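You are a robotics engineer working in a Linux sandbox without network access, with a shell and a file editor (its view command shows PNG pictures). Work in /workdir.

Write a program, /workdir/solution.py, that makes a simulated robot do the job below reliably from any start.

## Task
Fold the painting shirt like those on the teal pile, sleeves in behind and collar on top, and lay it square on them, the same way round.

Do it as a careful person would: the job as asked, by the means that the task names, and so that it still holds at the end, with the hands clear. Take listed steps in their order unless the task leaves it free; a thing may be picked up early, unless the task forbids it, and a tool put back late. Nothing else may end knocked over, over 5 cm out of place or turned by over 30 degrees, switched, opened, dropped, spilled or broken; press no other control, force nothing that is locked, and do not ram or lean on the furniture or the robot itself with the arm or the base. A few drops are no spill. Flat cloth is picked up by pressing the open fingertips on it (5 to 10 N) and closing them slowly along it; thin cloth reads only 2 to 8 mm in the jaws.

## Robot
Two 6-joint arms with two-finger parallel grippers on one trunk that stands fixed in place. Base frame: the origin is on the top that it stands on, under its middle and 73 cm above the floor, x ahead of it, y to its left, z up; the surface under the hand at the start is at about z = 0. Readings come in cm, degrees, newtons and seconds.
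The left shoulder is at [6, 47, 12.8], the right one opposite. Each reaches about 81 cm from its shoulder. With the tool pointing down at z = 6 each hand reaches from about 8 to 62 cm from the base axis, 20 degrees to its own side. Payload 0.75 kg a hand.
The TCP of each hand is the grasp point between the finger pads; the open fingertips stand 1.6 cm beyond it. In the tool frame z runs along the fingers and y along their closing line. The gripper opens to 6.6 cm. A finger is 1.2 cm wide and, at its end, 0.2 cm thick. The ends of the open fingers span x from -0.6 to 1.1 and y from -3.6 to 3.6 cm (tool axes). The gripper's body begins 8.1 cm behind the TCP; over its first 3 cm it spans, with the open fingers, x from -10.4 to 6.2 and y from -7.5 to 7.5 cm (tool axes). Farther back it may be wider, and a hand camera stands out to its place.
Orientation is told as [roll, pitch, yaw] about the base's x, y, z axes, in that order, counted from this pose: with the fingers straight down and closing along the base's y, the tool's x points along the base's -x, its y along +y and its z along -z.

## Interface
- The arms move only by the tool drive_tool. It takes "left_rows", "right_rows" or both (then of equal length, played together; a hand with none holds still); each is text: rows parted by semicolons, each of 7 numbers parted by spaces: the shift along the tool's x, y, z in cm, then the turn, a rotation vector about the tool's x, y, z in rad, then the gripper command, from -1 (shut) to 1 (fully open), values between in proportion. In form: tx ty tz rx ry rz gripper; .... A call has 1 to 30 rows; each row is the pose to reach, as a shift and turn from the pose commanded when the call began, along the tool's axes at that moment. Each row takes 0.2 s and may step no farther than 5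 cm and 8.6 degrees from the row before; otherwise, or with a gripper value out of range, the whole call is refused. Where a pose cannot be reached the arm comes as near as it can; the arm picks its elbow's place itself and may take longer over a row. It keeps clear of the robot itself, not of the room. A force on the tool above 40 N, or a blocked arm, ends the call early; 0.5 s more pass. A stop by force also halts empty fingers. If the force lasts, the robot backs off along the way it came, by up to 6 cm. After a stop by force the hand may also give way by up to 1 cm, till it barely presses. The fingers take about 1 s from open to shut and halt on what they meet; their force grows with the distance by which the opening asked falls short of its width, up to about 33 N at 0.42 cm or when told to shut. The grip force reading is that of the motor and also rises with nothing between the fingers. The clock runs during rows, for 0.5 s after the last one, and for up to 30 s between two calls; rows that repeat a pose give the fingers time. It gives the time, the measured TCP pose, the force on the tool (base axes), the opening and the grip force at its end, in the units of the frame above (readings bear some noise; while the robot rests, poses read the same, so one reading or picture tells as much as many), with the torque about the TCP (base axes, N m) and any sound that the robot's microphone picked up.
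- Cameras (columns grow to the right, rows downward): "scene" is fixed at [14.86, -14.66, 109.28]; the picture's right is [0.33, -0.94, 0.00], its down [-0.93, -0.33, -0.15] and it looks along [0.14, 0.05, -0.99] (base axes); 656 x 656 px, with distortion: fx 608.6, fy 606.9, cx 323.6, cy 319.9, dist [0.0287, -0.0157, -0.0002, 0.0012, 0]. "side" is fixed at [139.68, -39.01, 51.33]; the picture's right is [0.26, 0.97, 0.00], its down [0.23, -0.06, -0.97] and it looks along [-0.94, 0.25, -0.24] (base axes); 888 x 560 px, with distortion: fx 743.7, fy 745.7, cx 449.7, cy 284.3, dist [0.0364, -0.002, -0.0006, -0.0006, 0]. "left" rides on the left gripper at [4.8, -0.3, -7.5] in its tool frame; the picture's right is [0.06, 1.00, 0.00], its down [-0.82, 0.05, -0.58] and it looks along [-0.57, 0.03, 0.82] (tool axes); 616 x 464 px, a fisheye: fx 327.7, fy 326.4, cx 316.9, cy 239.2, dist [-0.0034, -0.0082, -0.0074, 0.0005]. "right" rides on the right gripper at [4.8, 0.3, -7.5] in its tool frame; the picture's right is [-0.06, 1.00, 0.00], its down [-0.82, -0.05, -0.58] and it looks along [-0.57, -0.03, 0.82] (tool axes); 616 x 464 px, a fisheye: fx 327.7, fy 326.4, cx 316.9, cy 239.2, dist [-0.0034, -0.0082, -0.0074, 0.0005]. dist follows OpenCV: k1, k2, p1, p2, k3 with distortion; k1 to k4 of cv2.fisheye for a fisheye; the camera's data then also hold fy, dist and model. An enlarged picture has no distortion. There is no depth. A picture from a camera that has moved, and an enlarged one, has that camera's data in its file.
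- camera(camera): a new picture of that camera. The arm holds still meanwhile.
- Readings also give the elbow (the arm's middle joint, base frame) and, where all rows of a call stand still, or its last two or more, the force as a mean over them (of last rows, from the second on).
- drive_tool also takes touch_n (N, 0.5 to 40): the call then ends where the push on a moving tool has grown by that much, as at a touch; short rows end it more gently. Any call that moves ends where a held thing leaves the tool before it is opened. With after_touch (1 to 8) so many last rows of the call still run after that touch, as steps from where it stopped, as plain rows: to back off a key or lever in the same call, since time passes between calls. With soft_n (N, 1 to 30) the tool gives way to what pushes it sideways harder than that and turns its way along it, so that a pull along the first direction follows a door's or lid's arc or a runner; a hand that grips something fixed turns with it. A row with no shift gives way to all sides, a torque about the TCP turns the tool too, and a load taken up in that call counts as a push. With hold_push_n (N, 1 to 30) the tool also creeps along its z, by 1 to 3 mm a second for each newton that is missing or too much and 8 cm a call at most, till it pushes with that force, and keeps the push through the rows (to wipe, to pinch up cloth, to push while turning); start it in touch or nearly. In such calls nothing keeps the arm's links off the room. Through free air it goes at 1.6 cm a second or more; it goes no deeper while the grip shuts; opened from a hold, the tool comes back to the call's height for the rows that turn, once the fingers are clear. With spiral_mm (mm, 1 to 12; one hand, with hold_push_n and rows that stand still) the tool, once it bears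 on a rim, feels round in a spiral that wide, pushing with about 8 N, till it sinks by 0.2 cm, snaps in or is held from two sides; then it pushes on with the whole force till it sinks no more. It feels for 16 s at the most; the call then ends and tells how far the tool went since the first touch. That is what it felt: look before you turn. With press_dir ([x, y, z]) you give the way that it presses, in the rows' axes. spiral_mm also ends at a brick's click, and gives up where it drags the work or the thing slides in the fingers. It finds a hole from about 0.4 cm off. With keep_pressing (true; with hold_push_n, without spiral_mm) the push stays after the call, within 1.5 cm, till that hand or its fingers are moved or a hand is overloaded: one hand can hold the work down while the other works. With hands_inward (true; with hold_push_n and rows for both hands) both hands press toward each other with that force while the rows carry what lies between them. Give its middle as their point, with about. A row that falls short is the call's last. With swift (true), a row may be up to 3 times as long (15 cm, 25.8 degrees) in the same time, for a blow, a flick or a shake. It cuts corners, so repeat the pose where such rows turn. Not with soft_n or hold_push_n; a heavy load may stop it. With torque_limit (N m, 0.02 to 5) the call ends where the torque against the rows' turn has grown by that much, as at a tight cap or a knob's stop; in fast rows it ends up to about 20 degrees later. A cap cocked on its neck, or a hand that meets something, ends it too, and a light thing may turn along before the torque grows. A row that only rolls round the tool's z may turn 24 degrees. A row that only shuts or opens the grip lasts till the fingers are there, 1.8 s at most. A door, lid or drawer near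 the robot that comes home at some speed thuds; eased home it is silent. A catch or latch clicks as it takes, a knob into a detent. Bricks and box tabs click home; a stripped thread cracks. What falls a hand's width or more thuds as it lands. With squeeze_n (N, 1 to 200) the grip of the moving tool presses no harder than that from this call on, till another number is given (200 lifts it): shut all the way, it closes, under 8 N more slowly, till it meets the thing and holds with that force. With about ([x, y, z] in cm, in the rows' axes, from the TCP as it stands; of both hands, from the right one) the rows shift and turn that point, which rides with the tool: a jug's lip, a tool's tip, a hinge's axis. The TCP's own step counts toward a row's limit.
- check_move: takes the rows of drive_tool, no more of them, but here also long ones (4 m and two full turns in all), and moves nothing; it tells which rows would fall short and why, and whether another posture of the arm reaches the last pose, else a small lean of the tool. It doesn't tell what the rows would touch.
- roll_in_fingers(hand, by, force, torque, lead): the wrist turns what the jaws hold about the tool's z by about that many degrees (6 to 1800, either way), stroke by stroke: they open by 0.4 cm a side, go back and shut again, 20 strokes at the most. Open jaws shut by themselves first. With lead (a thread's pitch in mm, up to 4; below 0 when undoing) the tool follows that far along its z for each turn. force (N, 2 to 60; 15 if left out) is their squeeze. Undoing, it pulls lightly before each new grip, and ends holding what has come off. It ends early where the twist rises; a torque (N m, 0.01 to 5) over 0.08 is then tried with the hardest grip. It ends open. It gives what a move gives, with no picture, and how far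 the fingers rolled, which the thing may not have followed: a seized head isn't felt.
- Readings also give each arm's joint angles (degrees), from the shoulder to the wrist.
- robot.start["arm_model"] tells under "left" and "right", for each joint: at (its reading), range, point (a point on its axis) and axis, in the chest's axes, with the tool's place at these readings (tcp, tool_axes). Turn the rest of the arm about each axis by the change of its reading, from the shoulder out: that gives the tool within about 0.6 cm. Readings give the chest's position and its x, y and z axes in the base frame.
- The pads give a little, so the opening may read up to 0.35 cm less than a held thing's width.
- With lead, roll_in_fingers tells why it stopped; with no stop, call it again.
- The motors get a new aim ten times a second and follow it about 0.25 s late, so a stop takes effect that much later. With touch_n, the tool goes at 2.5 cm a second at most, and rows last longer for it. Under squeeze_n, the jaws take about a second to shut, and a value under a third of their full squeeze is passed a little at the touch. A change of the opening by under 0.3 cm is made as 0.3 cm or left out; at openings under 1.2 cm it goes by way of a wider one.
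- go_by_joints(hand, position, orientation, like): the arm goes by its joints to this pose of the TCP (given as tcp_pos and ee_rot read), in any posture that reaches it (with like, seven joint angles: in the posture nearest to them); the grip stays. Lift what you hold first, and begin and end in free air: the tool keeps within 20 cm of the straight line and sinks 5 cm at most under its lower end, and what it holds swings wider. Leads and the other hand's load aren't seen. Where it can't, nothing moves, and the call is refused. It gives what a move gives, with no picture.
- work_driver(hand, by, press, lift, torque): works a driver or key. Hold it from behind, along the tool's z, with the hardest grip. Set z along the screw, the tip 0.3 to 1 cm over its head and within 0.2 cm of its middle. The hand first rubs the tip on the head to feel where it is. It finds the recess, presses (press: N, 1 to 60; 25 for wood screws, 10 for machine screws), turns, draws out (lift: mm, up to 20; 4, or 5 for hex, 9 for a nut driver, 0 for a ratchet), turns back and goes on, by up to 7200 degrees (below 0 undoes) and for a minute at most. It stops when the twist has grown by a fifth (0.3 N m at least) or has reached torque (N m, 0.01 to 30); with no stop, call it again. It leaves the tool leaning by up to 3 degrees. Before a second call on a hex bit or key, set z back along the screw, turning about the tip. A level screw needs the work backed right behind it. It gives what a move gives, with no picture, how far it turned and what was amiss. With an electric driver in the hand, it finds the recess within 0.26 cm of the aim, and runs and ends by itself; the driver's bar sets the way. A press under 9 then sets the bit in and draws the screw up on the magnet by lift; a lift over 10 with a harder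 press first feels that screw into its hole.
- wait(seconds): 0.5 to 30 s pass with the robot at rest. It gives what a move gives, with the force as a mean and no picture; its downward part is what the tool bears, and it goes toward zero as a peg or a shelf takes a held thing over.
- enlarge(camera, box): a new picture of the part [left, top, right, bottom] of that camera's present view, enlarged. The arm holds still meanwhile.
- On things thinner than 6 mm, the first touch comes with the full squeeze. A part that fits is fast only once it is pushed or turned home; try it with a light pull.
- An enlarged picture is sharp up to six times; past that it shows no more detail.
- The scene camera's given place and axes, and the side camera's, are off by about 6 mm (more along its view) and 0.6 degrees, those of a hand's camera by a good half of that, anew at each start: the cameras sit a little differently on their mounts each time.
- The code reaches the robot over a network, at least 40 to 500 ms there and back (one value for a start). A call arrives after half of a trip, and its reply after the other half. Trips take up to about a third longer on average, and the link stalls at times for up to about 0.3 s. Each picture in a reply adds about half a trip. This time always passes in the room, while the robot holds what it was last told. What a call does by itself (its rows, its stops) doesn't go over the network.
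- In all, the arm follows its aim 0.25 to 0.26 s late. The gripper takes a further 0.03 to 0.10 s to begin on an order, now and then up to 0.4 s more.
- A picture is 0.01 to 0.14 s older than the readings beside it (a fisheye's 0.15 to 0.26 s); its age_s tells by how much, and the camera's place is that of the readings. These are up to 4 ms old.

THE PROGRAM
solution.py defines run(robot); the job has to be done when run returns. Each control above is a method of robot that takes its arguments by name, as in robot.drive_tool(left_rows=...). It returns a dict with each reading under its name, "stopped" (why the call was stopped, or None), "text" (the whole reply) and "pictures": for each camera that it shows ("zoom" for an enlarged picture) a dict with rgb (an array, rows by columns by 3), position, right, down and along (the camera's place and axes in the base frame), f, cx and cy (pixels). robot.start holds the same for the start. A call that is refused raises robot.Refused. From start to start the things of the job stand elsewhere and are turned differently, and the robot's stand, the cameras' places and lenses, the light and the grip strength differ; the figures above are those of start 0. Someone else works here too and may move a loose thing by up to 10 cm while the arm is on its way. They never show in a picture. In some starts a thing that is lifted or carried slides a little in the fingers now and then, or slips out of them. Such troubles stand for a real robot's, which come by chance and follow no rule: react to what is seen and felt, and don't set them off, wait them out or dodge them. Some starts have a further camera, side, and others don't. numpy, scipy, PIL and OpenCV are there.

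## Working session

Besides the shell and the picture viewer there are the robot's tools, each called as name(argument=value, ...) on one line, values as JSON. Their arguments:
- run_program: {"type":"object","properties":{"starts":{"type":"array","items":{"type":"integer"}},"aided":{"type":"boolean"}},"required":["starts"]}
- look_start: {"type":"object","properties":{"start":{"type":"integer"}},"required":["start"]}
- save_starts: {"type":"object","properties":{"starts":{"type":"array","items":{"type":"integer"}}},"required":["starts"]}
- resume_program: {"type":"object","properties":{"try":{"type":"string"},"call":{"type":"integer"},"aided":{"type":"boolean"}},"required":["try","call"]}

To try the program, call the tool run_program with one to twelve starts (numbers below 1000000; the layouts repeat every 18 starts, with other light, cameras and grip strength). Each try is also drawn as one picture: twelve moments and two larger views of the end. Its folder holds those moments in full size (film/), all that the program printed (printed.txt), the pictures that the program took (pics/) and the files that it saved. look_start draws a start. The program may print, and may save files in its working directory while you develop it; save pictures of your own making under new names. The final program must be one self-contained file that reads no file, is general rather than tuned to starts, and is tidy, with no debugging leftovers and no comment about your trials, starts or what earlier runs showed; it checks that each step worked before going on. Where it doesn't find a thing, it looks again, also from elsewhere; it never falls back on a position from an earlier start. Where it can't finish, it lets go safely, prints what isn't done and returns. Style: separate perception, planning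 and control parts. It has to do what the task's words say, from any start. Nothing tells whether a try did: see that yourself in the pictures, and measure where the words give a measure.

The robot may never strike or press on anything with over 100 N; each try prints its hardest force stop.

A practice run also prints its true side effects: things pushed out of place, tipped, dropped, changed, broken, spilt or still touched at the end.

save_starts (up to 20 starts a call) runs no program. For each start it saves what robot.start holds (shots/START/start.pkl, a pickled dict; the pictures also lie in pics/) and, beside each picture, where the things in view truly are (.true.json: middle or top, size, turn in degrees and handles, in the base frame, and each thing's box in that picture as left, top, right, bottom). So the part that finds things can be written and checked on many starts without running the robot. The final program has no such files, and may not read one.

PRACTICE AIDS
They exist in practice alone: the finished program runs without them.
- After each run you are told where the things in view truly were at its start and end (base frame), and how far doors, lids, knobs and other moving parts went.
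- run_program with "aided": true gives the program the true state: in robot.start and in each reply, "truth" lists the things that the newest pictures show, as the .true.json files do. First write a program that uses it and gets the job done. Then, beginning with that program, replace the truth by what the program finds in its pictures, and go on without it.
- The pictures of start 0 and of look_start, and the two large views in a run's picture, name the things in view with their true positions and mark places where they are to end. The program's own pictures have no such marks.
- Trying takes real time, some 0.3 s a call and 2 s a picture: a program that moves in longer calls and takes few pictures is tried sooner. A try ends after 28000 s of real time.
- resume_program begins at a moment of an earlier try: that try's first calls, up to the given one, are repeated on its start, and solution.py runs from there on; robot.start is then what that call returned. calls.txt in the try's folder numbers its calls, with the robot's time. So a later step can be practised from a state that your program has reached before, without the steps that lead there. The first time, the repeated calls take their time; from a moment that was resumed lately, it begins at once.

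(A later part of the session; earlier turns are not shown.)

```bash
cd /workdir; ls; ls dev; wc -l dev/s[0-9]_*.py; cat dev/s1_head.py
```

```text
__pycache__
dev
dev_050
dev_052
dev_055
pics
runs
shots
solution.py
start0
b.py
base0.py
build.sh
clear.py
cuffs.py
dbg.py
dbg_old.py
e1.py
e2.py
e3.py
ed.py
exp.py
geo.py
lays.py
lg.sh
lib.py
m1.png
m2.png
mont.py
none.py
ov.py
pushes.py
row.py
s1_head.py
s2_see.py
s3_control.py
s4_plan.py
s5_job.py
show.sh
side.py
smoke.py
t1.py
t10.py
t11.py
t2.py
t3.py
t4.py
t5.py
t6.py
t7.py
t8.py
t9.py
t_push.py
v.sh
var.py
   74 dev/s1_head.py
  615 dev/s2_see.py
  372 dev/s3_control.py
  528 dev/s4_plan.py
  460 dev/s5_job.py
 2049 total
"""Spread a crumpled shirt, fold it like those on the pile and lay it on them.

Lengths are in cm and angles in degrees, in the base frame, unless said otherwise.
"""
import re
from dataclasses import dataclass

import cv2
import numpy as np
from scipy import ndimage, optimize
from scipy.spatial.transform import Rotation

HANDS = ("left", "right")
SIDE = {"left": 1.0, "right": -1.0}


class Setback(Exception):
    """A step did not work; the shirt has to be looked at again."""


class Missed(Setback):
    """The jaws shut on nothing."""


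def unit(vector):
    vector = np.asarray(vector, float)
    return vector / max(np.linalg.norm(vector), 1e-9)


def direction(angle):
    return np.array([np.cos(np.radians(angle)), np.sin(np.radians(angle))])


def bearing(vector):
    return np.degrees(np.arctan2(vector[1], vector[0]))


def wrapped(angle, period=360.0):
    return (angle + period / 2) % period - period / 2


def at_height(point, z):
    return np.array([point[0], point[1], z], float)


def turn_matrix(rotation_vector):
    return Rotation.from_rotvec(rotation_vector).as_matrix()


@dataclass(frozen=True)
class Place:
    """Where a flat thing lies: a point on it, and the way from its collar toward its other end."""
    origin: np.ndarray
    heading: float

    @property
    def axes(self):
        return np.array([direction(self.heading), direction(self.heading + 90.0)])

    def point(self, ahead, left=0.0):
        return self.points([ahead, left])

    def points(self, local):
        return self.origin + np.asarray(local, float) @ self.axes

    def local(self, points):
        return (np.asarray(points, float) - self.origin) @ self.axes.T

    def moved_like(self, before, after):
        """This place after the rigid motion that takes before to after."""
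        return Place(after.points(before.local(self.origin)), self.heading + after.heading - before.heading)

    def differs(self, other):
        return np.linalg.norm(self.origin - other.origin), abs(wrapped(self.heading - other.heading))
```

```bash
cd /workdir; cat dev/s3_control.py
```

```text
# ---------------------------------------------------------------------------
# Control: arm geometry
# ---------------------------------------------------------------------------

SHOULDER = {hand: np.array([6.0, 47.0 * SIDE[hand], 12.8]) for hand in HANDS}
TOOL_DOWN = np.diag([-1.0, 1.0, -1.0])
WRIST_TO_TCP = 20.0
WRIST_REACH = 57.0
WRIST_ROLL = 163.0
FINGERTIP = 1.6
FULL_OPENING = 6.6
ARM_LENGTH = 60.6
COLUMN_CLEARANCE = 19.0
MAST_CLEARANCE = 14.0
LONGEST_ROW = 4.9
PARKED = {"left": (29.0, 56.0, 31.0), "right": (30.0, -48.0, 28.0)}
EXTRA_LEANS = np.array([(x, y) for x in range(-90, 91, 2) for y in range(-90, 91, 2) if np.hypot(x, y) <= 90], float)


@dataclass
class Pose:
    position: np.ndarray
    axes: np.ndarray

    def shifted(self, shift):
        return Pose(self.position + np.asarray(shift, float), self.axes)

    def toward(self, other, share):
        turn = Rotation.from_matrix(self.axes.T @ other.axes).as_rotvec()
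        return Pose(self.position + share * (other.position - self.position),
                    self.axes @ turn_matrix(share * turn))

    def angle_to(self, other):
        return np.degrees(Rotation.from_matrix(self.axes.T @ other.axes).magnitude())

    @property
    def tip(self):
        return self.position + FINGERTIP * self.axes[:, 2]

    @property
    def yaw(self):
        """The turn about the vertical that remains once the lean is taken out."""
        upright = Rotation.align_vectors([[0, 0, -1.0]], [self.axes[:, 2]])[0].as_matrix() @ self.axes
        return bearing(-upright[:2, 0])

    @property
    def lean(self):
        return np.degrees(np.arccos(np.clip(-self.axes[2, 2], -1.0, 1.0))) * unit(self.axes[:2, 2])


def outward(hand, point):
    return unit(np.asarray(point, float)[:2] - SHOULDER[hand][:2])


def tool_pose(tip, yaw, lean=(0.0, 0.0)):
    """The pose with the fingertips at tip, closing across yaw, and pointing lean degrees off straight down."""
    axes = turn_matrix(np.radians([lean[1], -lean[0], 0.0])) @ turn_matrix([0, 0, np.radians(yaw)]) @ TOOL_DOWN
    return Pose(np.asarray(tip, float) - FINGERTIP * axes[:, 2], axes)


def pointing(leans):
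    """The direction of the fingers for each lean."""
    angle = np.radians(np.linalg.norm(leans, axis=-1, keepdims=True))
    return np.concatenate([np.radians(leans) * np.sinc(angle / np.pi), -np.cos(angle)], axis=-1)


def within_reach(hand, tip, fingers, spare=0.0):
    """For each finger direction, whether the wrist is neither too far out, too near the robot nor bent too far."""
    wrist = np.asarray(tip, float) - (WRIST_TO_TCP + FINGERTIP) * fingers
    arm = wrist - SHOULDER[hand]
    length, span = np.linalg.norm(arm, axis=1), np.linalg.norm(arm[:, :2], axis=1)
    aside = SIDE[hand] * wrist[:, 1]
    clear = wrist[:, 0] > 17.8 - 0.25 * aside
    slope = np.arctan2(span, arm[:, 2]) + np.arccos(np.minimum(length / ARM_LENGTH, 1.0))
    bend = np.sin(slope) * np.sum(arm[:, :2] * fingers[:, :2], axis=1) / span + np.cos(slope) * fingers[:, 2]
    body = (np.asarray(tip, float) - 11.0 * fingers)[:, :2]
    clear &= np.linalg.norm(body - SHOULDER[hand][:2], axis=1) > COLUMN_CLEARANCE
    clear &= np.linalg.norm(body, axis=1) > MAST_CLEARANCE
    return clear & (length > 16.0) & (length < WRIST_REACH - spare) & (bend > np.cos(np.radians(118.0)))


def leaning_pose(hand, tip, yaw, lean=(0.0, 0.0), level=False):
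    """tool_pose with the least further lean that the arm needs, or None; level keeps the fingertips equally high."""
    way = bearing(outward(hand, tip))
    yaw = way + np.clip(yaw - way if abs(yaw - way) < 215.0 else wrapped(yaw - way), -WRIST_ROLL, WRIST_ROLL)
    leans = np.asarray(lean, float) + EXTRA_LEANS
    cost = np.linalg.norm(EXTRA_LEANS, axis=1)
    if level:
        askew = np.abs(leans @ direction(yaw + 90.0))
        cost = np.where((askew < 12.0) & (np.linalg.norm(leans, axis=1) < 52.0), cost + 6.0 * askew, np.inf)
    cost[~within_reach(hand, tip, pointing(leans))] = np.inf
    best = np.argmin(cost)
    return tool_pose(tip, yaw, leans[best]) if np.isfinite(cost[best]) else None


def hand_pose(hand, tip, yaw, lean=(0.0, 0.0), level=False):
    pose = leaning_pose(hand, tip, yaw, lean, level)
    if pose is None:
        raise Setback(f"the {hand} hand can't reach {np.round(tip, 1)}")
    return pose


def arm_joints(hand, pose):
    """How far the shoulder and the elbow are bent, and how far out the wrist is."""
    arm = pose.position - WRIST_TO_TCP * pose.axes[:, 2] - SHOULDER[hand]
    half, span = np.arccos(min(np.linalg.norm(arm) / ARM_LENGTH, 1.0)), np.linalg.norm(arm[:2])
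    return np.degrees([np.arctan2(span, arm[2]) - half, 2.0 * half]), span


@dataclass(frozen=True)
class Slack:
    """Friction holds the shoulder and the elbow back while they lift, so the command has to lead the hand."""
    lifting: tuple = (0.0, 0.0)
    lead: tuple = (0.0, 0.0, 0.0)

    def after(self, hand, last, pose):
        (bends, span), radial = arm_joints(hand, pose), at_height(outward(hand, pose.position), 0.0)
        lifting = np.clip(self.lifting + (arm_joints(hand, last)[0] - bends) / 0.8, 0.0, 1.0)
        lags = np.radians([0.0156 * span - 0.6, -0.15] + lifting * [0.0414 * span + 0.6, 1.1])
        elbow = SHOULDER[hand] + ARM_LENGTH / 2 * np.dot(direction(bends[0]), [[0.0, 0.0, 1.0], radial])
        change = np.cross(np.cross(radial, [0.0, 0.0, 1.0]), lags @ (pose.position - [SHOULDER[hand], elbow])) - self.lead
        room = max(LONGEST_ROW - np.linalg.norm(pose.position - last.position), 0.0)
        return Slack(lifting, self.lead + unit(change) * min(np.linalg.norm(change), room))


def jaw_yaw(hand, point, closing, near=None):
    """The yaw, nearest to near or to the arm's own direction, at which the jaws close along the given line."""
    near = bearing(outward(hand, point)) if near is None else near
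    return near + wrapped(bearing(closing) + 90.0 - near, 180.0)


# ---------------------------------------------------------------------------
# Control: motion
# ---------------------------------------------------------------------------

class Arms:
    """Moves the hands along paths given in the base frame."""

    ROWS_PER_CALL = 30
    TURN_PER_ROW = 8.0
    LOOK_HEIGHT = 4.5
    RETRY_TILTS = (0.0, 7.0, -6.0)

    def __init__(self, robot):
        self.robot = robot
        self.reading = robot.start if "time" in robot.start else robot.wait(seconds=0.5)
        self.offset = {hand: np.zeros(3) for hand in HANDS}
        self.aim = {hand: self.pose(hand) for hand in HANDS}
        self.slack = {hand: Slack() for hand in HANDS}
        self.jaws = {hand: self.opening(hand) if self.opening(hand) > 1.5 else 0.0 for hand in HANDS}

    def pose(self, hand):
        turn = Rotation.from_euler("xyz", self.reading[f"{hand}_ee_rot"], degrees=True)
        return Pose(self.reading[f"{hand}_tcp_pos"] - self.offset[hand], turn.as_matrix() @ TOOL_DOWN)

    def register(self, hand, shift):
        """Notes by how much this hand's readings are off from the top view, where it now works."""
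        self.aim[hand] = self.aim[hand].shifted(self.offset[hand] - at_height(shift, 0.0))
        self.offset[hand] = at_height(shift, 0.0)

    def reachable(self, hand, pose):
        """The pose itself, or the same fingertips with the lean that the arm needs."""
        tip = pose.tip + self.offset[hand]
        if within_reach(hand, tip, pose.axes[None, :, 2], spare=-1.5)[0]:
            return pose
        leaning = leaning_pose(hand, tip, pose.yaw, pose.lean)
        return pose if leaning is None else leaning.shifted(-self.offset[hand])

    def opening(self, hand):
        return self.reading[f"{hand}_opening"]

    def order(self, control, **arguments):
        try:
            self.reading = control(**arguments)
        except self.robot.Refused as refusal:
            raise Setback(str(refusal)) from refusal

    def drive(self, steps, push=None, **options):
        """One call with a list of (pose, jaw opening) for each hand; returns how many of the rows were run.

        With push, the hands press straight down with that force meanwhile.
        """
        rows, slacks = {}, {}
        if push is not None:
            down = unit(sum(self.aim[hand].axes.T @ [0.0, 0.0, -1.0] for hand in steps))
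            options.update(hold_push_n=push, press_dir=down.tolist())
        for hand, sequence in steps.items():
            last, slack = self.aim[hand], self.slack[hand]
            start, numbers, slacks[hand] = last.shifted(slack.lead), [], []
            for pose, jaws in sequence:
                slack, last = slack if "hold_push_n" in options else slack.after(hand, last, pose), pose
                slacks[hand].append(slack)
                numbers.append((*start.axes.T @ (pose.position + slack.lead - start.position),
                                *Rotation.from_matrix(start.axes.T @ pose.axes).as_rotvec(),
                                2.0 * jaws / FULL_OPENING - 1.0))
            rows[f"{hand}_rows"] = "; ".join(" ".join(f"{value:.4f}" for value in row) for row in numbers)
        self.order(self.robot.drive_tool, **rows, **options)
        short = re.search(r"(\w+) hand out of reach.*?row (\d+)", self.reading["text"])
        done = int(short[2]) if short else len(next(iter(steps.values())))
        for hand, sequence in steps.items():
            (self.aim[hand], self.jaws[hand]), self.slack[hand] = sequence[done - 1], slacks[hand][done - 1]
            if self.reading["stopped"] or (short and short[1] == hand):
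                self.aim[hand], self.slack[hand] = self.pose(hand), Slack()
        return done

    def subdivided(self, stops, step):
        """The stops, each a pose for every hand, with as many more between them as rows of that length need."""
        last, rows = self.aim, []
        for stop in stops:
            count = int(np.ceil(max(max(np.linalg.norm(pose.position - last[hand].position) / step,
                                        last[hand].angle_to(pose) / self.TURN_PER_ROW, 1.0)
                                    for hand, pose in stop.items()) - 1e-6))
            rows += [{hand: last[hand].toward(pose, (k + 1) / count) for hand, pose in stop.items()}
                     for k in range(count)]
            last = stop
        return rows

    def follow(self, paths, step=4.0, jaws=None, **options):
        """Runs through equally long lists of poses, one list a hand, at about step cm a row."""
        stops = self.subdivided([dict(zip(paths, poses)) for poses in zip(*paths.values())], step)
        stops = [{hand: self.reachable(hand, pose) for hand, pose in stop.items()} for stop in stops]
        shortfalls = 0
        while stops:
            stops = self.subdivided(stops, min(step + 1.5, LONGEST_ROW))
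            rows = stops[:self.ROWS_PER_CALL]
            done = self.drive({hand: [(row[hand], self.jaws[hand] if jaws is None else jaws) for row in rows]
                               for hand in paths}, **options)
            shortfalls += done < len(rows)
            if self.reading["stopped"] or shortfalls > 6:
                raise Setback(self.reading["stopped"] or "the way is out of reach")
            stops = stops[done:]

    def move(self, poses, **options):
        self.follow({hand: [pose] for hand, pose in poses.items()}, **options)

    def set_jaws(self, hands, opening, rows=1, **options):
        self.drive({hand: [(self.aim[hand], self.jaws[hand] + (opening - self.jaws[hand]) * (k + 1) / rows)
                           for k in range(rows)] for hand in hands}, **options)

    def settle(self, poses):
        """Takes out what the soft joints leave of the way, sideways; returns the poses to ask for."""
        return {hand: pose.shifted(0.8 * (pose.position - self.pose(hand).position) * [1, 1, 0])
                for hand, pose in poses.items()}

    def arrive(self, paths, **options):
        """Follows the paths and then makes up for what the hands have fallen short by."""
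        self.follow(paths, **options)
        self.move(self.settle({hand: path[-1] for hand, path in paths.items()}))

    def carry(self, paths, **options):
        """Takes cloth along the paths; if a hand loses it, both go back the way they came."""
        paths = {hand: [self.aim[hand]] + path for hand, path in paths.items()}
        try:
            self.arrive({hand: path[1:] for hand, path in paths.items()}, **options)
            self.check_grips(paths)
        except Setback as setback:
            passed = np.argmin(sum(np.linalg.norm([pose.position - self.aim[hand].position for pose in path], axis=1)
                                   for hand, path in paths.items()))
            self.follow({hand: path[passed:0:-1] + [path[0].shifted([0, 0, 1.0])] for hand, path in paths.items()},
                        **options)
            raise Missed(str(setback)) from setback

    def take_hold(self, hand, pinch, push=8.0):
        """Presses the open fingertips on the cloth and shuts them along it; returns where they took hold."""
        sweep = at_height(-pinch.out * pinch.opening / 2, 0.0)
        self.drive({hand: [(self.aim[hand], pinch.opening)] * 8}, push)
        grip = Pose(self.pose(hand).position + sweep, pinch.pose.axes)
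        done = self.drive({hand: [(self.aim[hand].shifted(share * sweep), pinch.opening * (1 - share))
                                  for share in (0.25, 0.5, 0.75, 1.0)]}, push)
        if done < 4 or self.reading["stopped"]:
            self.set_jaws([hand], 0.0, 2)
        else:
            self.aim[hand] = self.aim[hand].shifted([0, 0, self.pose(hand).position[2] - self.aim[hand].position[2]])
        return grip

    def pinch(self, pinches, least):
        """Takes hold with each hand, anew with the jaws tilted while they hold less than that much cloth."""
        grips = {}
        for tilt in self.RETRY_TILTS:
            rest = {hand: pinch.tilted(tilt) for hand, pinch in pinches.items() if hand not in grips}
            poses = {hand: pinch.pose for hand, pinch in rest.items()}
            self.move({hand: pose.shifted([0, 0, 3.0]) for hand, pose in poses.items()}, step=1.5,
                      jaws=max(pinch.opening for pinch in rest.values()))
            self.move({hand: pose.shifted([0, 0, 1.8]) for hand, pose in self.settle(poses).items()}, step=1.5)
            for hand, pinch in rest.items():
                grip = self.take_hold(hand, pinch)
                if self.holds(hand) and self.opening(hand) > least:
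                    grips[hand] = grip
                else:
                    self.drive({hand: [(self.aim[hand].shifted(at_height(pinch.out * opening / 2, 0.3)), opening)
                                       for opening in (1.5, 3.0)]})
            if len(grips) == len(pinches):
                return grips
        raise Missed("the jaws took too little cloth")

    def slide(self, paths, jaws=1.5, push=4.0):
        """Presses the fingertips on the cloth at the paths' first poses and takes it along them."""
        self.hover({hand: path[0] for hand, path in paths.items()}, 1.2, jaws)
        self.set_jaws(paths, jaws, 6, hold_push_n=push)
        self.drive({hand: [(pose.shifted([0, 0, 1.2]), jaws) for pose in path[1:]] for hand, path in paths.items()},
                   hold_push_n=push)
        self.move({hand: self.aim[hand].shifted([0, 0, 8.0]) for hand in paths}, step=2.5)

    def stroke(self, paths, jaws=5.0, push=1.5):
        """Draws the fingertips lightly over the cloth along the paths."""
        self.hover({hand: path[0] for hand, path in paths.items()}, 1.2, jaws)
        self.drive({hand: [(self.aim[hand], jaws)] * 6 for hand in paths}, push)
        self.drive({hand: [(pose.shifted([0, 0, 1.2]), jaws) for pose in path[1:]] for hand, path in paths.items()}, push)
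        self.move({hand: self.aim[hand].shifted([0, 0, 8.0]) for hand in paths}, step=2.5)

    def sweep(self, hand, path, push=4.0):
        """Takes the open fingertips along the path on the table; just above it, if the path begins past its edge."""
        self.hover({hand: path[0]}, 1.0)
        self.drive({hand: [(self.aim[hand], FULL_OPENING)] * 9}, push)
        height = self.pose(hand).tip[2]
        if height > 2.0:
            raise Setback("the fingertips have come down on something")
        if height > -0.5:
            self.follow({hand: [pose.shifted([0, 0, 1.0]) for pose in path[1:]]}, step=1.2, push=push)
        else:
            self.move({hand: path[0].shifted([0, 0, 12.0])})
            self.hover({hand: path[0]}, 0.0)
            self.follow({hand: path[1:]}, step=1.2)
        self.move({hand: path[-1].shifted([0, 0, 13.0])})

    def holds(self, hand):
        return self.jaws[hand] == 0.0 and 0.07 < self.opening(hand) < 2.0

    def check_grips(self, hands):
        for hand in hands:
            if not self.holds(hand):
                raise Setback(f"the cloth has slipped out of the {hand} hand")

    def release(self, strokes, opening=2.2, rise=8.0):
        """Opens the jaws, strokes the pinched edge flat along the given shifts and lifts the hands."""
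        self.set_jaws(strokes, opening, 2)
        self.follow({hand: [hand_pose(hand, self.aim[hand].tip + at_height(stroke, up), self.aim[hand].yaw,
                                      self.aim[hand].lean) for up in (0.3, rise)]
                     for hand, stroke in strokes.items()}, step=2.0)

    def release_edge(self, hands, out):
        """Opens the jaws outward, so that the cloth stays where the inner fingertips have it, and lifts the hands."""
        self.drive({hand: [(self.aim[hand].shifted(at_height(out * opening / 2, 0.0)), opening)
                           for opening in (1.5, 3.0)] for hand in hands})
        self.follow({hand: [self.aim[hand].shifted(at_height(1.5 * out, up)) for up in (0.5, 9.0)] for hand in hands},
                    step=2.0)

    def go(self, hand, pose):
        """Goes by the joints through free air, which also makes the commanded pose a known one again."""
        self.register(hand, (0.0, 0.0))
        turn = Rotation.from_matrix(pose.axes @ TOOL_DOWN).as_euler("xyz", degrees=True)
        way = bearing(outward(hand, pose.position))
        posture = [-SIDE[hand] * way, 0.0, 0.0, 90.0, 0.0, 70.0, SIDE[hand] * wrapped(pose.yaw - way)]
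        self.order(self.robot.go_by_joints, hand=hand, position=pose.position.tolist(), orientation=turn.tolist(),
                   like=[float(angle) for angle in posture])
        self.aim[hand], self.slack[hand] = self.pose(hand) if self.reading["stopped"] else pose, Slack()

    def hover(self, poses, height, jaws=FULL_OPENING):
        """Brings the hands over the poses, well apart at first, and down to that height above them."""
        middle = np.mean([pose.tip for pose in poses.values()], axis=0)
        for hand, pose in sorted(poses.items(), key=lambda item: item[1].tip[0]):
            aside = np.clip(13.0 - np.linalg.norm(pose.tip - middle), 0.0, 6.0) * (len(poses) - 1) * SIDE[hand]
            self.go(hand, hand_pose(hand, pose.tip + [0.0, aside, 14.0], pose.yaw, pose.lean))
        self.follow({hand: [pose.shifted([0, 0, height + 5.0]), pose.shifted([0, 0, height])]
                     for hand, pose in poses.items()}, step=3.0, jaws=jaws)

    def park(self, hands=HANDS):
        """Takes the hands out of the way; first the one that is farther out, as the other would run into it."""
        for hand in sorted(hands, key=lambda hand: -self.aim[hand].position[0]):
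            pose = hand_pose(hand, PARKED[hand], 0.0)
            if np.linalg.norm(self.aim[hand].position - pose.position) > 0.1:
                self.go(hand, pose)
```

```bash
cd /workdir; cat dev/s5_job.py
```

```text
# ---------------------------------------------------------------------------
# Control: looking
# ---------------------------------------------------------------------------

class Eyes:
    """Takes top views with the scene camera, and with the hands' cameras where that one doesn't see."""

    SHOWN_TIPS = ({"left": (42.0, 16.0, 14.0), "right": (23.0, -5.0, 14.0)},
                  {"left": (23.0, 8.0, 14.0), "right": (44.0, -6.0, 14.0)})
    SEARCH = ((30.0, -20.0), (32.0, 45.0), (30.0, 15.0), (12.0, -15.0), (12.0, 18.0))

    def __init__(self, robot, arms):
        self.robot, self.arms = robot, arms
        self.error = np.zeros(6)

    def picture(self, camera):
        return self.robot.camera(camera=camera)["pictures"][camera]

    def calibrate(self):
        """Shows the scene camera the fingertips, to learn how it sits."""
        tips, pixels = [], []
        self.arms.set_jaws(HANDS, 0.0)
        for places in self.SHOWN_TIPS:
            for hand, tip in places.items():
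                way = outward(hand, tip)
                self.arms.go(hand, hand_pose(hand, tip, bearing(way), 70.0 * way))
            camera = self.picture("scene")
            for pose in map(self.arms.pose, HANDS):
                tip = pose.tip + 0.25 * pose.axes[:, 0]
                pixel = find_fingertip(camera, tip, pose.axes[:, 2])
                if pixel is not None:
                    tips.append(tip)
                    pixels.append(pixel)
            self.arms.park()
        if tips:
            self.error = mounting_error(camera, np.array(tips), np.array(pixels))
        self.arms.set_jaws(HANDS, FULL_OPENING)

    def glance(self, z):
        return TopView.of(adjusted(self.picture("scene"), self.error), z)

    def from_above(self, z):
        self.arms.park()
        return self.glance(z)

    def from_hand(self, view, target, z):
        """The view with its gaps around the target filled in by the nearer hand's camera."""
        hand = "left" if target[1] > 8.0 else "right"
        pose = viewing_pose(hand, target)
        if pose is None:
            return view
        self.arms.go(hand, pose)
        self.arms.set_jaws([hand], FULL_OPENING)
        camera = self.picture(hand)
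        self.arms.park()
        return view.filled_in(TopView.of(matched(camera, view, z), z))

    def shirt(self, pile, z=0.5):
        """A view that shows the whole shirt, and its mask."""
        view, search = self.from_above(z), iter(self.SEARCH)
        for _ in range(2):
            while view.shirt(pile) is None:
                target = next(search, None)
                if target is None:
                    raise Setback("the shirt is nowhere to be seen")
                view = self.from_hand(view, target, z)
            gap = view.cut_off(view.shirt(pile))
            if len(gap) < 12:
                break
            view = self.from_hand(view, gap.mean(axis=0), z)
        return view, view.shirt(pile)

    def aim_at(self, poses, mask, z):
        """Lets the cameras of the hands, which are close over the poses, tell where the cloth's edge is."""
        for hand, pose in poses.items():
            self.arms.register(hand, edge_shift(self.picture(hand), mask, pose.tip[:2], z))

    def whole_stack(self):
        """A view of the pile with the shirt on it, and the mask of the ground that they cover."""
        view, mask = self.shirt(None, STACK_TOP)
        return view, footprint(mask, np.asarray(self.robot.start["pictures"]["scene"]["position"]), STACK_TOP)

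    def stack(self, near=None, z=PILE_TOP):
        """The place of the topmost folded shirt, or None."""
        view = self.from_above(z)
        for target in ([] if near is None else [near.origin]) + [self.SEARCH[1], self.SEARCH[2], None]:
            place = find_stack(view, near)
            if target is None or (place is not None and whole_flower(view, place)):
                return place
            view = self.from_hand(view, target if place is None else place.origin, z)


# ---------------------------------------------------------------------------
# The job
# ---------------------------------------------------------------------------

class Bench:
    """The arms, the eyes and what is known of the things, with the steps that all stages of the job share."""

    def __init__(self, robot):
        self.arms = Arms(robot)
        self.eyes = Eyes(robot, self.arms)
        self.pile = None
        self.laid = False
        self.patience = 1.0

    def get_ready(self):
        self.arms.park()
        self.eyes.calibrate()
        self.pile = self.eyes.stack()
        if self.pile is None:
            raise Setback("the pile is nowhere to be seen")

    def check(self, faults, what):
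        name = max(faults, key=faults.get)
        if faults[name] > self.patience:
            raise Setback(f"{what} ({name})")

    def look(self, z=0.5):
        """A view and the shirt's mask in it; the pile is sought anew if it isn't where it was."""
        view, mask = self.eyes.shirt(self.pile, z)
        if pile_moved(view, self.pile):
            self.pile = self.eyes.stack(self.pile) or self.pile
            view, mask = self.eyes.shirt(self.pile, z)
        return view, mask

    def packet(self):
        """The folded shirt on the table and its mask, provided that it is neat."""
        view, mask = self.look(1.5)
        packet = fit_packet(view, mask)
        if packet is None:
            raise Setback("the flower isn't on top")
        self.check(packet.faults, "the folded shirt isn't neat")
        return packet, mask

    def pinch(self, pinches, mask, z=0.3, least=0.15):
        """Takes hold, after a close look at the mask's edge if there is a mask."""
        poses = {hand: pinch.pose for hand, pinch in pinches.items()}
        self.arms.hover(poses, self.arms.LOOK_HEIGHT)
        if mask is not None:
            self.eyes.aim_at(poses, mask, z)
        return self.arms.pinch(pinches, least)

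    def drag(self, plan, mask):
        hand, pinch, path = plan
        self.laid = False
        self.pinch({hand: pinch}, mask)
        self.arms.follow({hand: path})
        self.arms.release({hand: unit(path[-1].tip[:2] - path[-2].tip[:2])}, opening=4.0, rise=10.0)

    def retried(self, step, *arguments):
        """Does the step, anew if the cloth doesn't stay in the jaws."""
        for _ in range(3):
            try:
                return step(*arguments)
            except Missed as miss:
                print(f"Once more: {miss}")
                self.let_go()
        raise Setback("the jaws don't hold the cloth")

    def let_go(self):
        """Sets down whatever is held and lifts the open hands."""
        for step in (self.set_down, self.lift_off):
            try:
                step()
            except Setback as setback:
                print(f"While letting go: {setback}")

    def set_down(self):
        """Lowers cloth that hangs from the hands, drawing it out on the table."""
        held = [hand for hand in HANDS if self.arms.holds(hand) and self.arms.pose(hand).tip[2] > 14.0]
        if len(held) == 1:
            self.lift_off([OTHER[held[0]]])
            self.arms.park([OTHER[held[0]]])
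        if held:
            self.arms.follow(setting_down_paths({hand: self.arms.pose(hand) for hand in held}))

    def lift_off(self, hands=HANDS):
        self.arms.set_jaws(hands, 4.0, 2)
        low = [hand for hand in hands if self.arms.aim[hand].tip[2] < 13.0]
        if low:
            self.arms.move({hand: self.arms.aim[hand].shifted([0, 0, 9.0]) for hand in low}, step=2.5)


class Spreader:
    """Gets the shirt to lie open and face down, with its collar toward the robot."""

    MOVES = 20
    MIDDLE = np.array([30.0, -3.0])

    def __init__(self, bench):
        self.bench, self.arms = bench, bench.arms
        self.tried = set()
        self.searches = 0

    def run(self):
        """Returns the open shirt's place."""
        setbacks = 0
        for _ in range(self.MOVES):
            sprawl = survey(*self.bench.look(), self.bench.laid)
            if sprawl.lengthwise and not sprawl.face_up and max(sprawl.faults.values()) < self.bench.patience:
                return sprawl.spread.place
            try:
                (self.reposition if setbacks % 3 == 2 else self.improve)(sprawl)
                setbacks = 0
            except Setback as setback:
                print(f"Spreading anew: {setback}")
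                self.bench.let_go()
                setbacks += 1
        raise Setback("the shirt doesn't lie open")

    def improve(self, sprawl):
        if sprawl.neckline is None:
            self.seek_collar(sprawl.mask)
        elif sprawl.lengthwise and sprawl.face_up:
            self.turn_round(sprawl)
        elif not (sprawl.lengthwise and self.smooth(sprawl)):
            self.lay_out(*shoulder_pinches(sprawl.neckline, sprawl.reaches), sprawl.mask)
            self.bench.laid = True

    def seek_collar(self, mask):
        """Drags the heap by a tip, or every third time shakes it out by two, to bring out the shoulders."""
        rounds, turn = divmod(self.searches, 3)
        self.searches += 1
        if turn < 2:
            self.bench.drag(draw_apart_plan(mask, rounds % 3), mask)
        else:
            self.lay_out(*tip_pinches(mask, rounds % 3), mask)

    def reposition(self, sprawl):
        """Takes the shirt to where the hands get a better hold of it."""
        if sprawl.lengthwise:
            self.arms.slide(slide_paths(sprawl.spread, Place(np.array([10.5, 0.0]), 0.0), ()))
        else:
            self.bench.drag(shift_plan(sprawl.mask, self.MIDDLE - GRID[sprawl.mask].mean(axis=0)), sprawl.mask)

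    def smooth(self, sprawl):
        """Tries the next remedy for what lies on or under the body; returns whether there was one to try."""
        remedy = next((remedy for remedy in remedies(sprawl) if remedy not in self.tried), None)
        self.tried.add(remedy)
        if remedy == "brush":
            self.arms.stroke(brush_paths(sprawl.spread.place))
        elif remedy == "collar":
            self.arms.slide(trailing_paths(sprawl.spread.place))
        elif remedy is not None:
            self.arms.slide(slide_paths(sprawl.spread, Place(np.array([7.0, -9.0 * SIDE[remedy]]), 0.0), ()))
        return remedy is not None

    def lift(self, pinches, holds, mask):
        """Hangs the shirt from both hands; returns the line along which there is room to lay it."""
        grips = self.bench.pinch(pinches, mask, least=0.205)
        self.bench.laid, self.tried = False, set()
        middle = laying_line(self.bench.pile)
        self.arms.follow({hand: [hand_pose(hand, at_height(grips[hand].tip, 8.0), grips[hand].yaw, grips[hand].lean)]
                          + path for hand, path in lay_paths(holds, middle, LIFT).items()})
        self.arms.check_grips(HANDS)
        return middle

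    def lay_out(self, pinches, holds, mask):
        middle = self.lift(pinches, holds, mask)
        self.arms.follow(lay_paths(holds, middle, SWING + LANDING), step=3.0)
        self.arms.release({hand: [-3.0, 2.4 * SIDE[hand]] for hand in HANDS}, opening=2.6)

    def turn_round(self, sprawl):
        pinches, holds = shoulder_pinches(sprawl.neckline, sprawl.reaches)
        self.lift(pinches, holds, sprawl.mask)
        self.arms.follow(half_turn_paths(holds), step=3.0)
        self.arms.release({hand: [0.0, -2.0] for hand in HANDS}, opening=2.6)


class Folder:
    """Folds the open shirt: one side in, the other side in, and the collar over to the hem."""

    def __init__(self, bench):
        self.bench, self.arms = bench, bench.arms

    def run(self, place):
        place = self.bench.retried(self.fold_side, place, "left", ())
        place = self.bench.retried(self.fold_side, place, "right", (1,))
        self.bench.retried(self.fold_in_half, place)

    def locate(self, heading, folded):
        spread = fit_shirt(*self.bench.look(), (heading - 12.0, heading + 12.0), folded)
        for side in folded:
            self.bench.check(side_fold_faults(spread, side), "the first side isn't folded well")
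        return spread

    def held_place(self, goal, folded):
        """Where the shirt has got to in a pull; it trails the hands by the slack that its sleeve had."""
        view = self.bench.eyes.glance(0.5)
        mask = view.cloth & polygon_mask(goal.points([(-5.0, -30.0), (-5.0, 30.0), (50.0, 22.0), (50.0, -22.0)]))
        place = fit_shirt(view, mask & (outside(self.bench.pile, PILE_HALF, GRID) > 2.2), (goal.heading,), folded).place
        return place if np.all(np.less(place.differs(goal), (7.0, 12.0))) else goal

    def fold_side(self, place, own, folded):
        """Folds the own hand's side in, given which sides are folded already; returns the shirt's new place."""
        spread, start, goal = self.locate(place.heading, folded), working_place(own, 9.0), folding_place(own)
        for _ in range(2):
            if max(np.linalg.norm(spread.place.point(ahead) - start.point(ahead)) for ahead in (0.0, HEM_GRIP)) > 3.0:
                self.arms.slide(slide_paths(spread, start, folded))
                spread = self.locate(start.heading, folded)
        grips = self.bench.pinch(side_pinches(spread, own), spread.mask, 0.5)
        paths = pull_paths(spread.place, goal, grips)
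        self.arms.carry(paths, step=2.0)
        place = self.held_place(goal, folded)
        self.arms.carry(side_fold_paths(place, own, {hand: path[-1] for hand, path in paths.items()}), step=2.5)
        self.arms.release({own: [0.0, -2.0 * SIDE[own]] @ place.axes,
                           OTHER[own]: [0.0, -HEM_STROKE * SIDE[own]] @ place.axes})
        return place

    def fold_in_half(self, place):
        strip = fit_strip(Spread(place, self.bench.look()[1]))
        self.bench.check(strip_faults(strip), "the sides aren't folded well")
        grips = self.bench.pinch(collar_pinches(strip), strip.mask, least=0.28)
        self.arms.carry(raising_paths(grips), step=2.5)
        raised = Spread(strip.place, self.bench.eyes.glance(0.5).cloth & grown(strip.mask, 2.0))
        drawn_back = np.clip(max(strip.length(), HEM[0] - 0.6) - raised.length(), 0.0, 0.7 * COLLAR_RAISE)
        self.arms.carry(half_fold_paths(strip, grips, drawn_back), step=2.5)
        self.arms.release({hand: 3.0 * direction(strip.place.heading + 0.7 * COLLAR_SLANT * SIDE[hand]) for hand in HANDS})


class Stacker:
    """Gets the folded shirt onto the pile, which only one hand reaches where it stands.

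    The shirt would come apart if it hung from the hands. So it is turned round on the table, the pile is slid up
    to it, both hands draw it onto the pile, and the pile is slid back to its place.
    """

    def __init__(self, bench):
        self.bench, self.arms, self.eyes = bench, bench.arms, bench.eyes
        self.home = None
        self.on_pile = None

    def run(self):
        packet, mask = self.turn_packet()
        self.dock_pile(packet, mask)
        self.lay_on_pile()

    def undo(self):
        """Takes the shirt off the pile and slides the pile back, as far as these have been moved."""
        if self.on_pile is not None:
            self.bench.retried(self.bench.drag, pull_off_plan(self.on_pile, self.bench.pile), None)
            self.on_pile = None
        self.return_pile()

    def turn_packet(self):
        for _ in range(4):
            packet, mask = self.bench.packet()
            if towed(packet):
                return packet, mask
            try:
                grip = self.bench.pinch({"right": tow_pinch(packet)}, mask, 1.5, 0.25)["right"]
                path, out = tow_path(packet, grip)
                self.bench.laid = False
                self.arms.arrive({"right": path}, step=2.5)
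                self.arms.release_edge(["right"], out)
            except Setback as setback:
                print(f"Turning anew: {setback}")
                self.bench.let_go()
        raise Setback("the folded shirt can't be turned round")

    def slide_pile(self, goals, arrived, find, cloth=()):
        """Pushes the pile till it has arrived; find tells where it is, given where it should be."""
        bounds = np.maximum([DOCK_FARTHEST, 42.0], self.home.origin + 1.5)
        run_up = PUSH_RUN_UP
        for _ in range(10):
            if arrived(self.bench.pile):
                return
            pushes = plan_pushes(self.bench.pile, goals, bounds, cloth)
            if pushes is None:
                raise Setback("there is no way to slide the pile")
            push = pushes[0].first_part()
            try:
                self.arms.sweep(*push.path(run_up))
                self.bench.pile, run_up = find(push.place()) or push.place(), PUSH_RUN_UP
            except Setback as setback:
                print(f"Pushing anew: {setback}")
                self.bench.let_go()
                self.bench.pile, run_up = find(push.place(0.5)) or self.bench.pile, run_up + 2.0
        raise Setback("the pile doesn't go where it is pushed")

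    def dock_pile(self, packet, mask):
        self.bench.pile = self.eyes.stack(self.bench.pile) or self.bench.pile
        self.home = self.home or self.bench.pile
        self.slide_pile(dock_goals(packet), lambda pile: docked(pile, packet), self.eyes.stack, outline(mask)[::4])

    def climb(self, paths):
        self.arms.arrive(paths, step=2.0)

    def draw_on(self, packet, mask):
        """Draws the folded shirt onto the pile by the ends of its fold; returns whether it went all the way."""
        pile = self.bench.pile
        try:
            grips = self.bench.pinch(corner_pinches(packet, pile), mask, 1.5, 0.25)
            self.climb(climb_paths(packet, grips, pile))
            self.arms.release_edge(HANDS, direction(pile.heading))
        except Setback as setback:
            print(f"Drawing anew: {setback}")
            if any(map(self.arms.holds, HANDS)):
                self.arms.move({hand: lowered(self.arms.aim[hand], pile) for hand in HANDS}, step=2.0)
            self.bench.let_go()
            return False
        return True

    def lay_on_pile(self):
        pile = self.bench.pile
        for _ in range(4):
            packet, mask = (self.on_pile, None) if self.on_pile else self.bench.packet()
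            arrived = self.draw_on(packet, mask)
            view, mask = self.eyes.whole_stack()
            self.on_pile = followed(packet, view, pile)
            if self.on_pile is None:
                self.on_pile = Packet(pile, PILE_HALF, None, {})
                raise Setback("the shirt has come apart on the pile")
            if outside(pile, PILE_HALF, self.on_pile.place.point(packet.half[0])) > 3.0 and not arrived:
                self.on_pile = None
            if arrived:
                self.bench.check(stack_faults(view, mask, packet), "the shirt doesn't lie neatly on the pile")
                return
        raise Setback("the shirt can't be drawn onto the pile")

    def whole_stack(self, near):
        return fit_box(self.eyes.whole_stack()[1], near.heading).place

    def return_pile(self):
        if self.home is not None:
            find = self.whole_stack if self.on_pile else self.eyes.stack
            self.bench.pile = find(self.bench.pile) or self.bench.pile
            self.slide_pile(goals_near(self.home), lambda place: np.all(np.less(place.differs(self.home), (3.0, 15.0))),
                            find, () if self.on_pile else outline(self.bench.look()[1])[::4])


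def fold_and_stack(bench, attempts=6):
    bench.get_ready()
    stacker = Stacker(bench)
    for attempt in range(attempts):
        bench.patience = 1.0 + 0.05 * attempt
        try:
            stacker.undo()
            Folder(bench).run(Spreader(bench).run())
            stacker.run()
            break
        except Setback as setback:
            print(f"This attempt has failed: {setback}")
            bench.let_go()
    else:
        print("Not done: the shirt doesn't lie neatly folded on its pile.")
    stacker.return_pile()
    bench.arms.park()


def run(robot):
    bench = Bench(robot)
    try:
        fold_and_stack(bench)
    except Setback as setback:
        print(f"Not done: {setback}.")
        bench.let_go()
```

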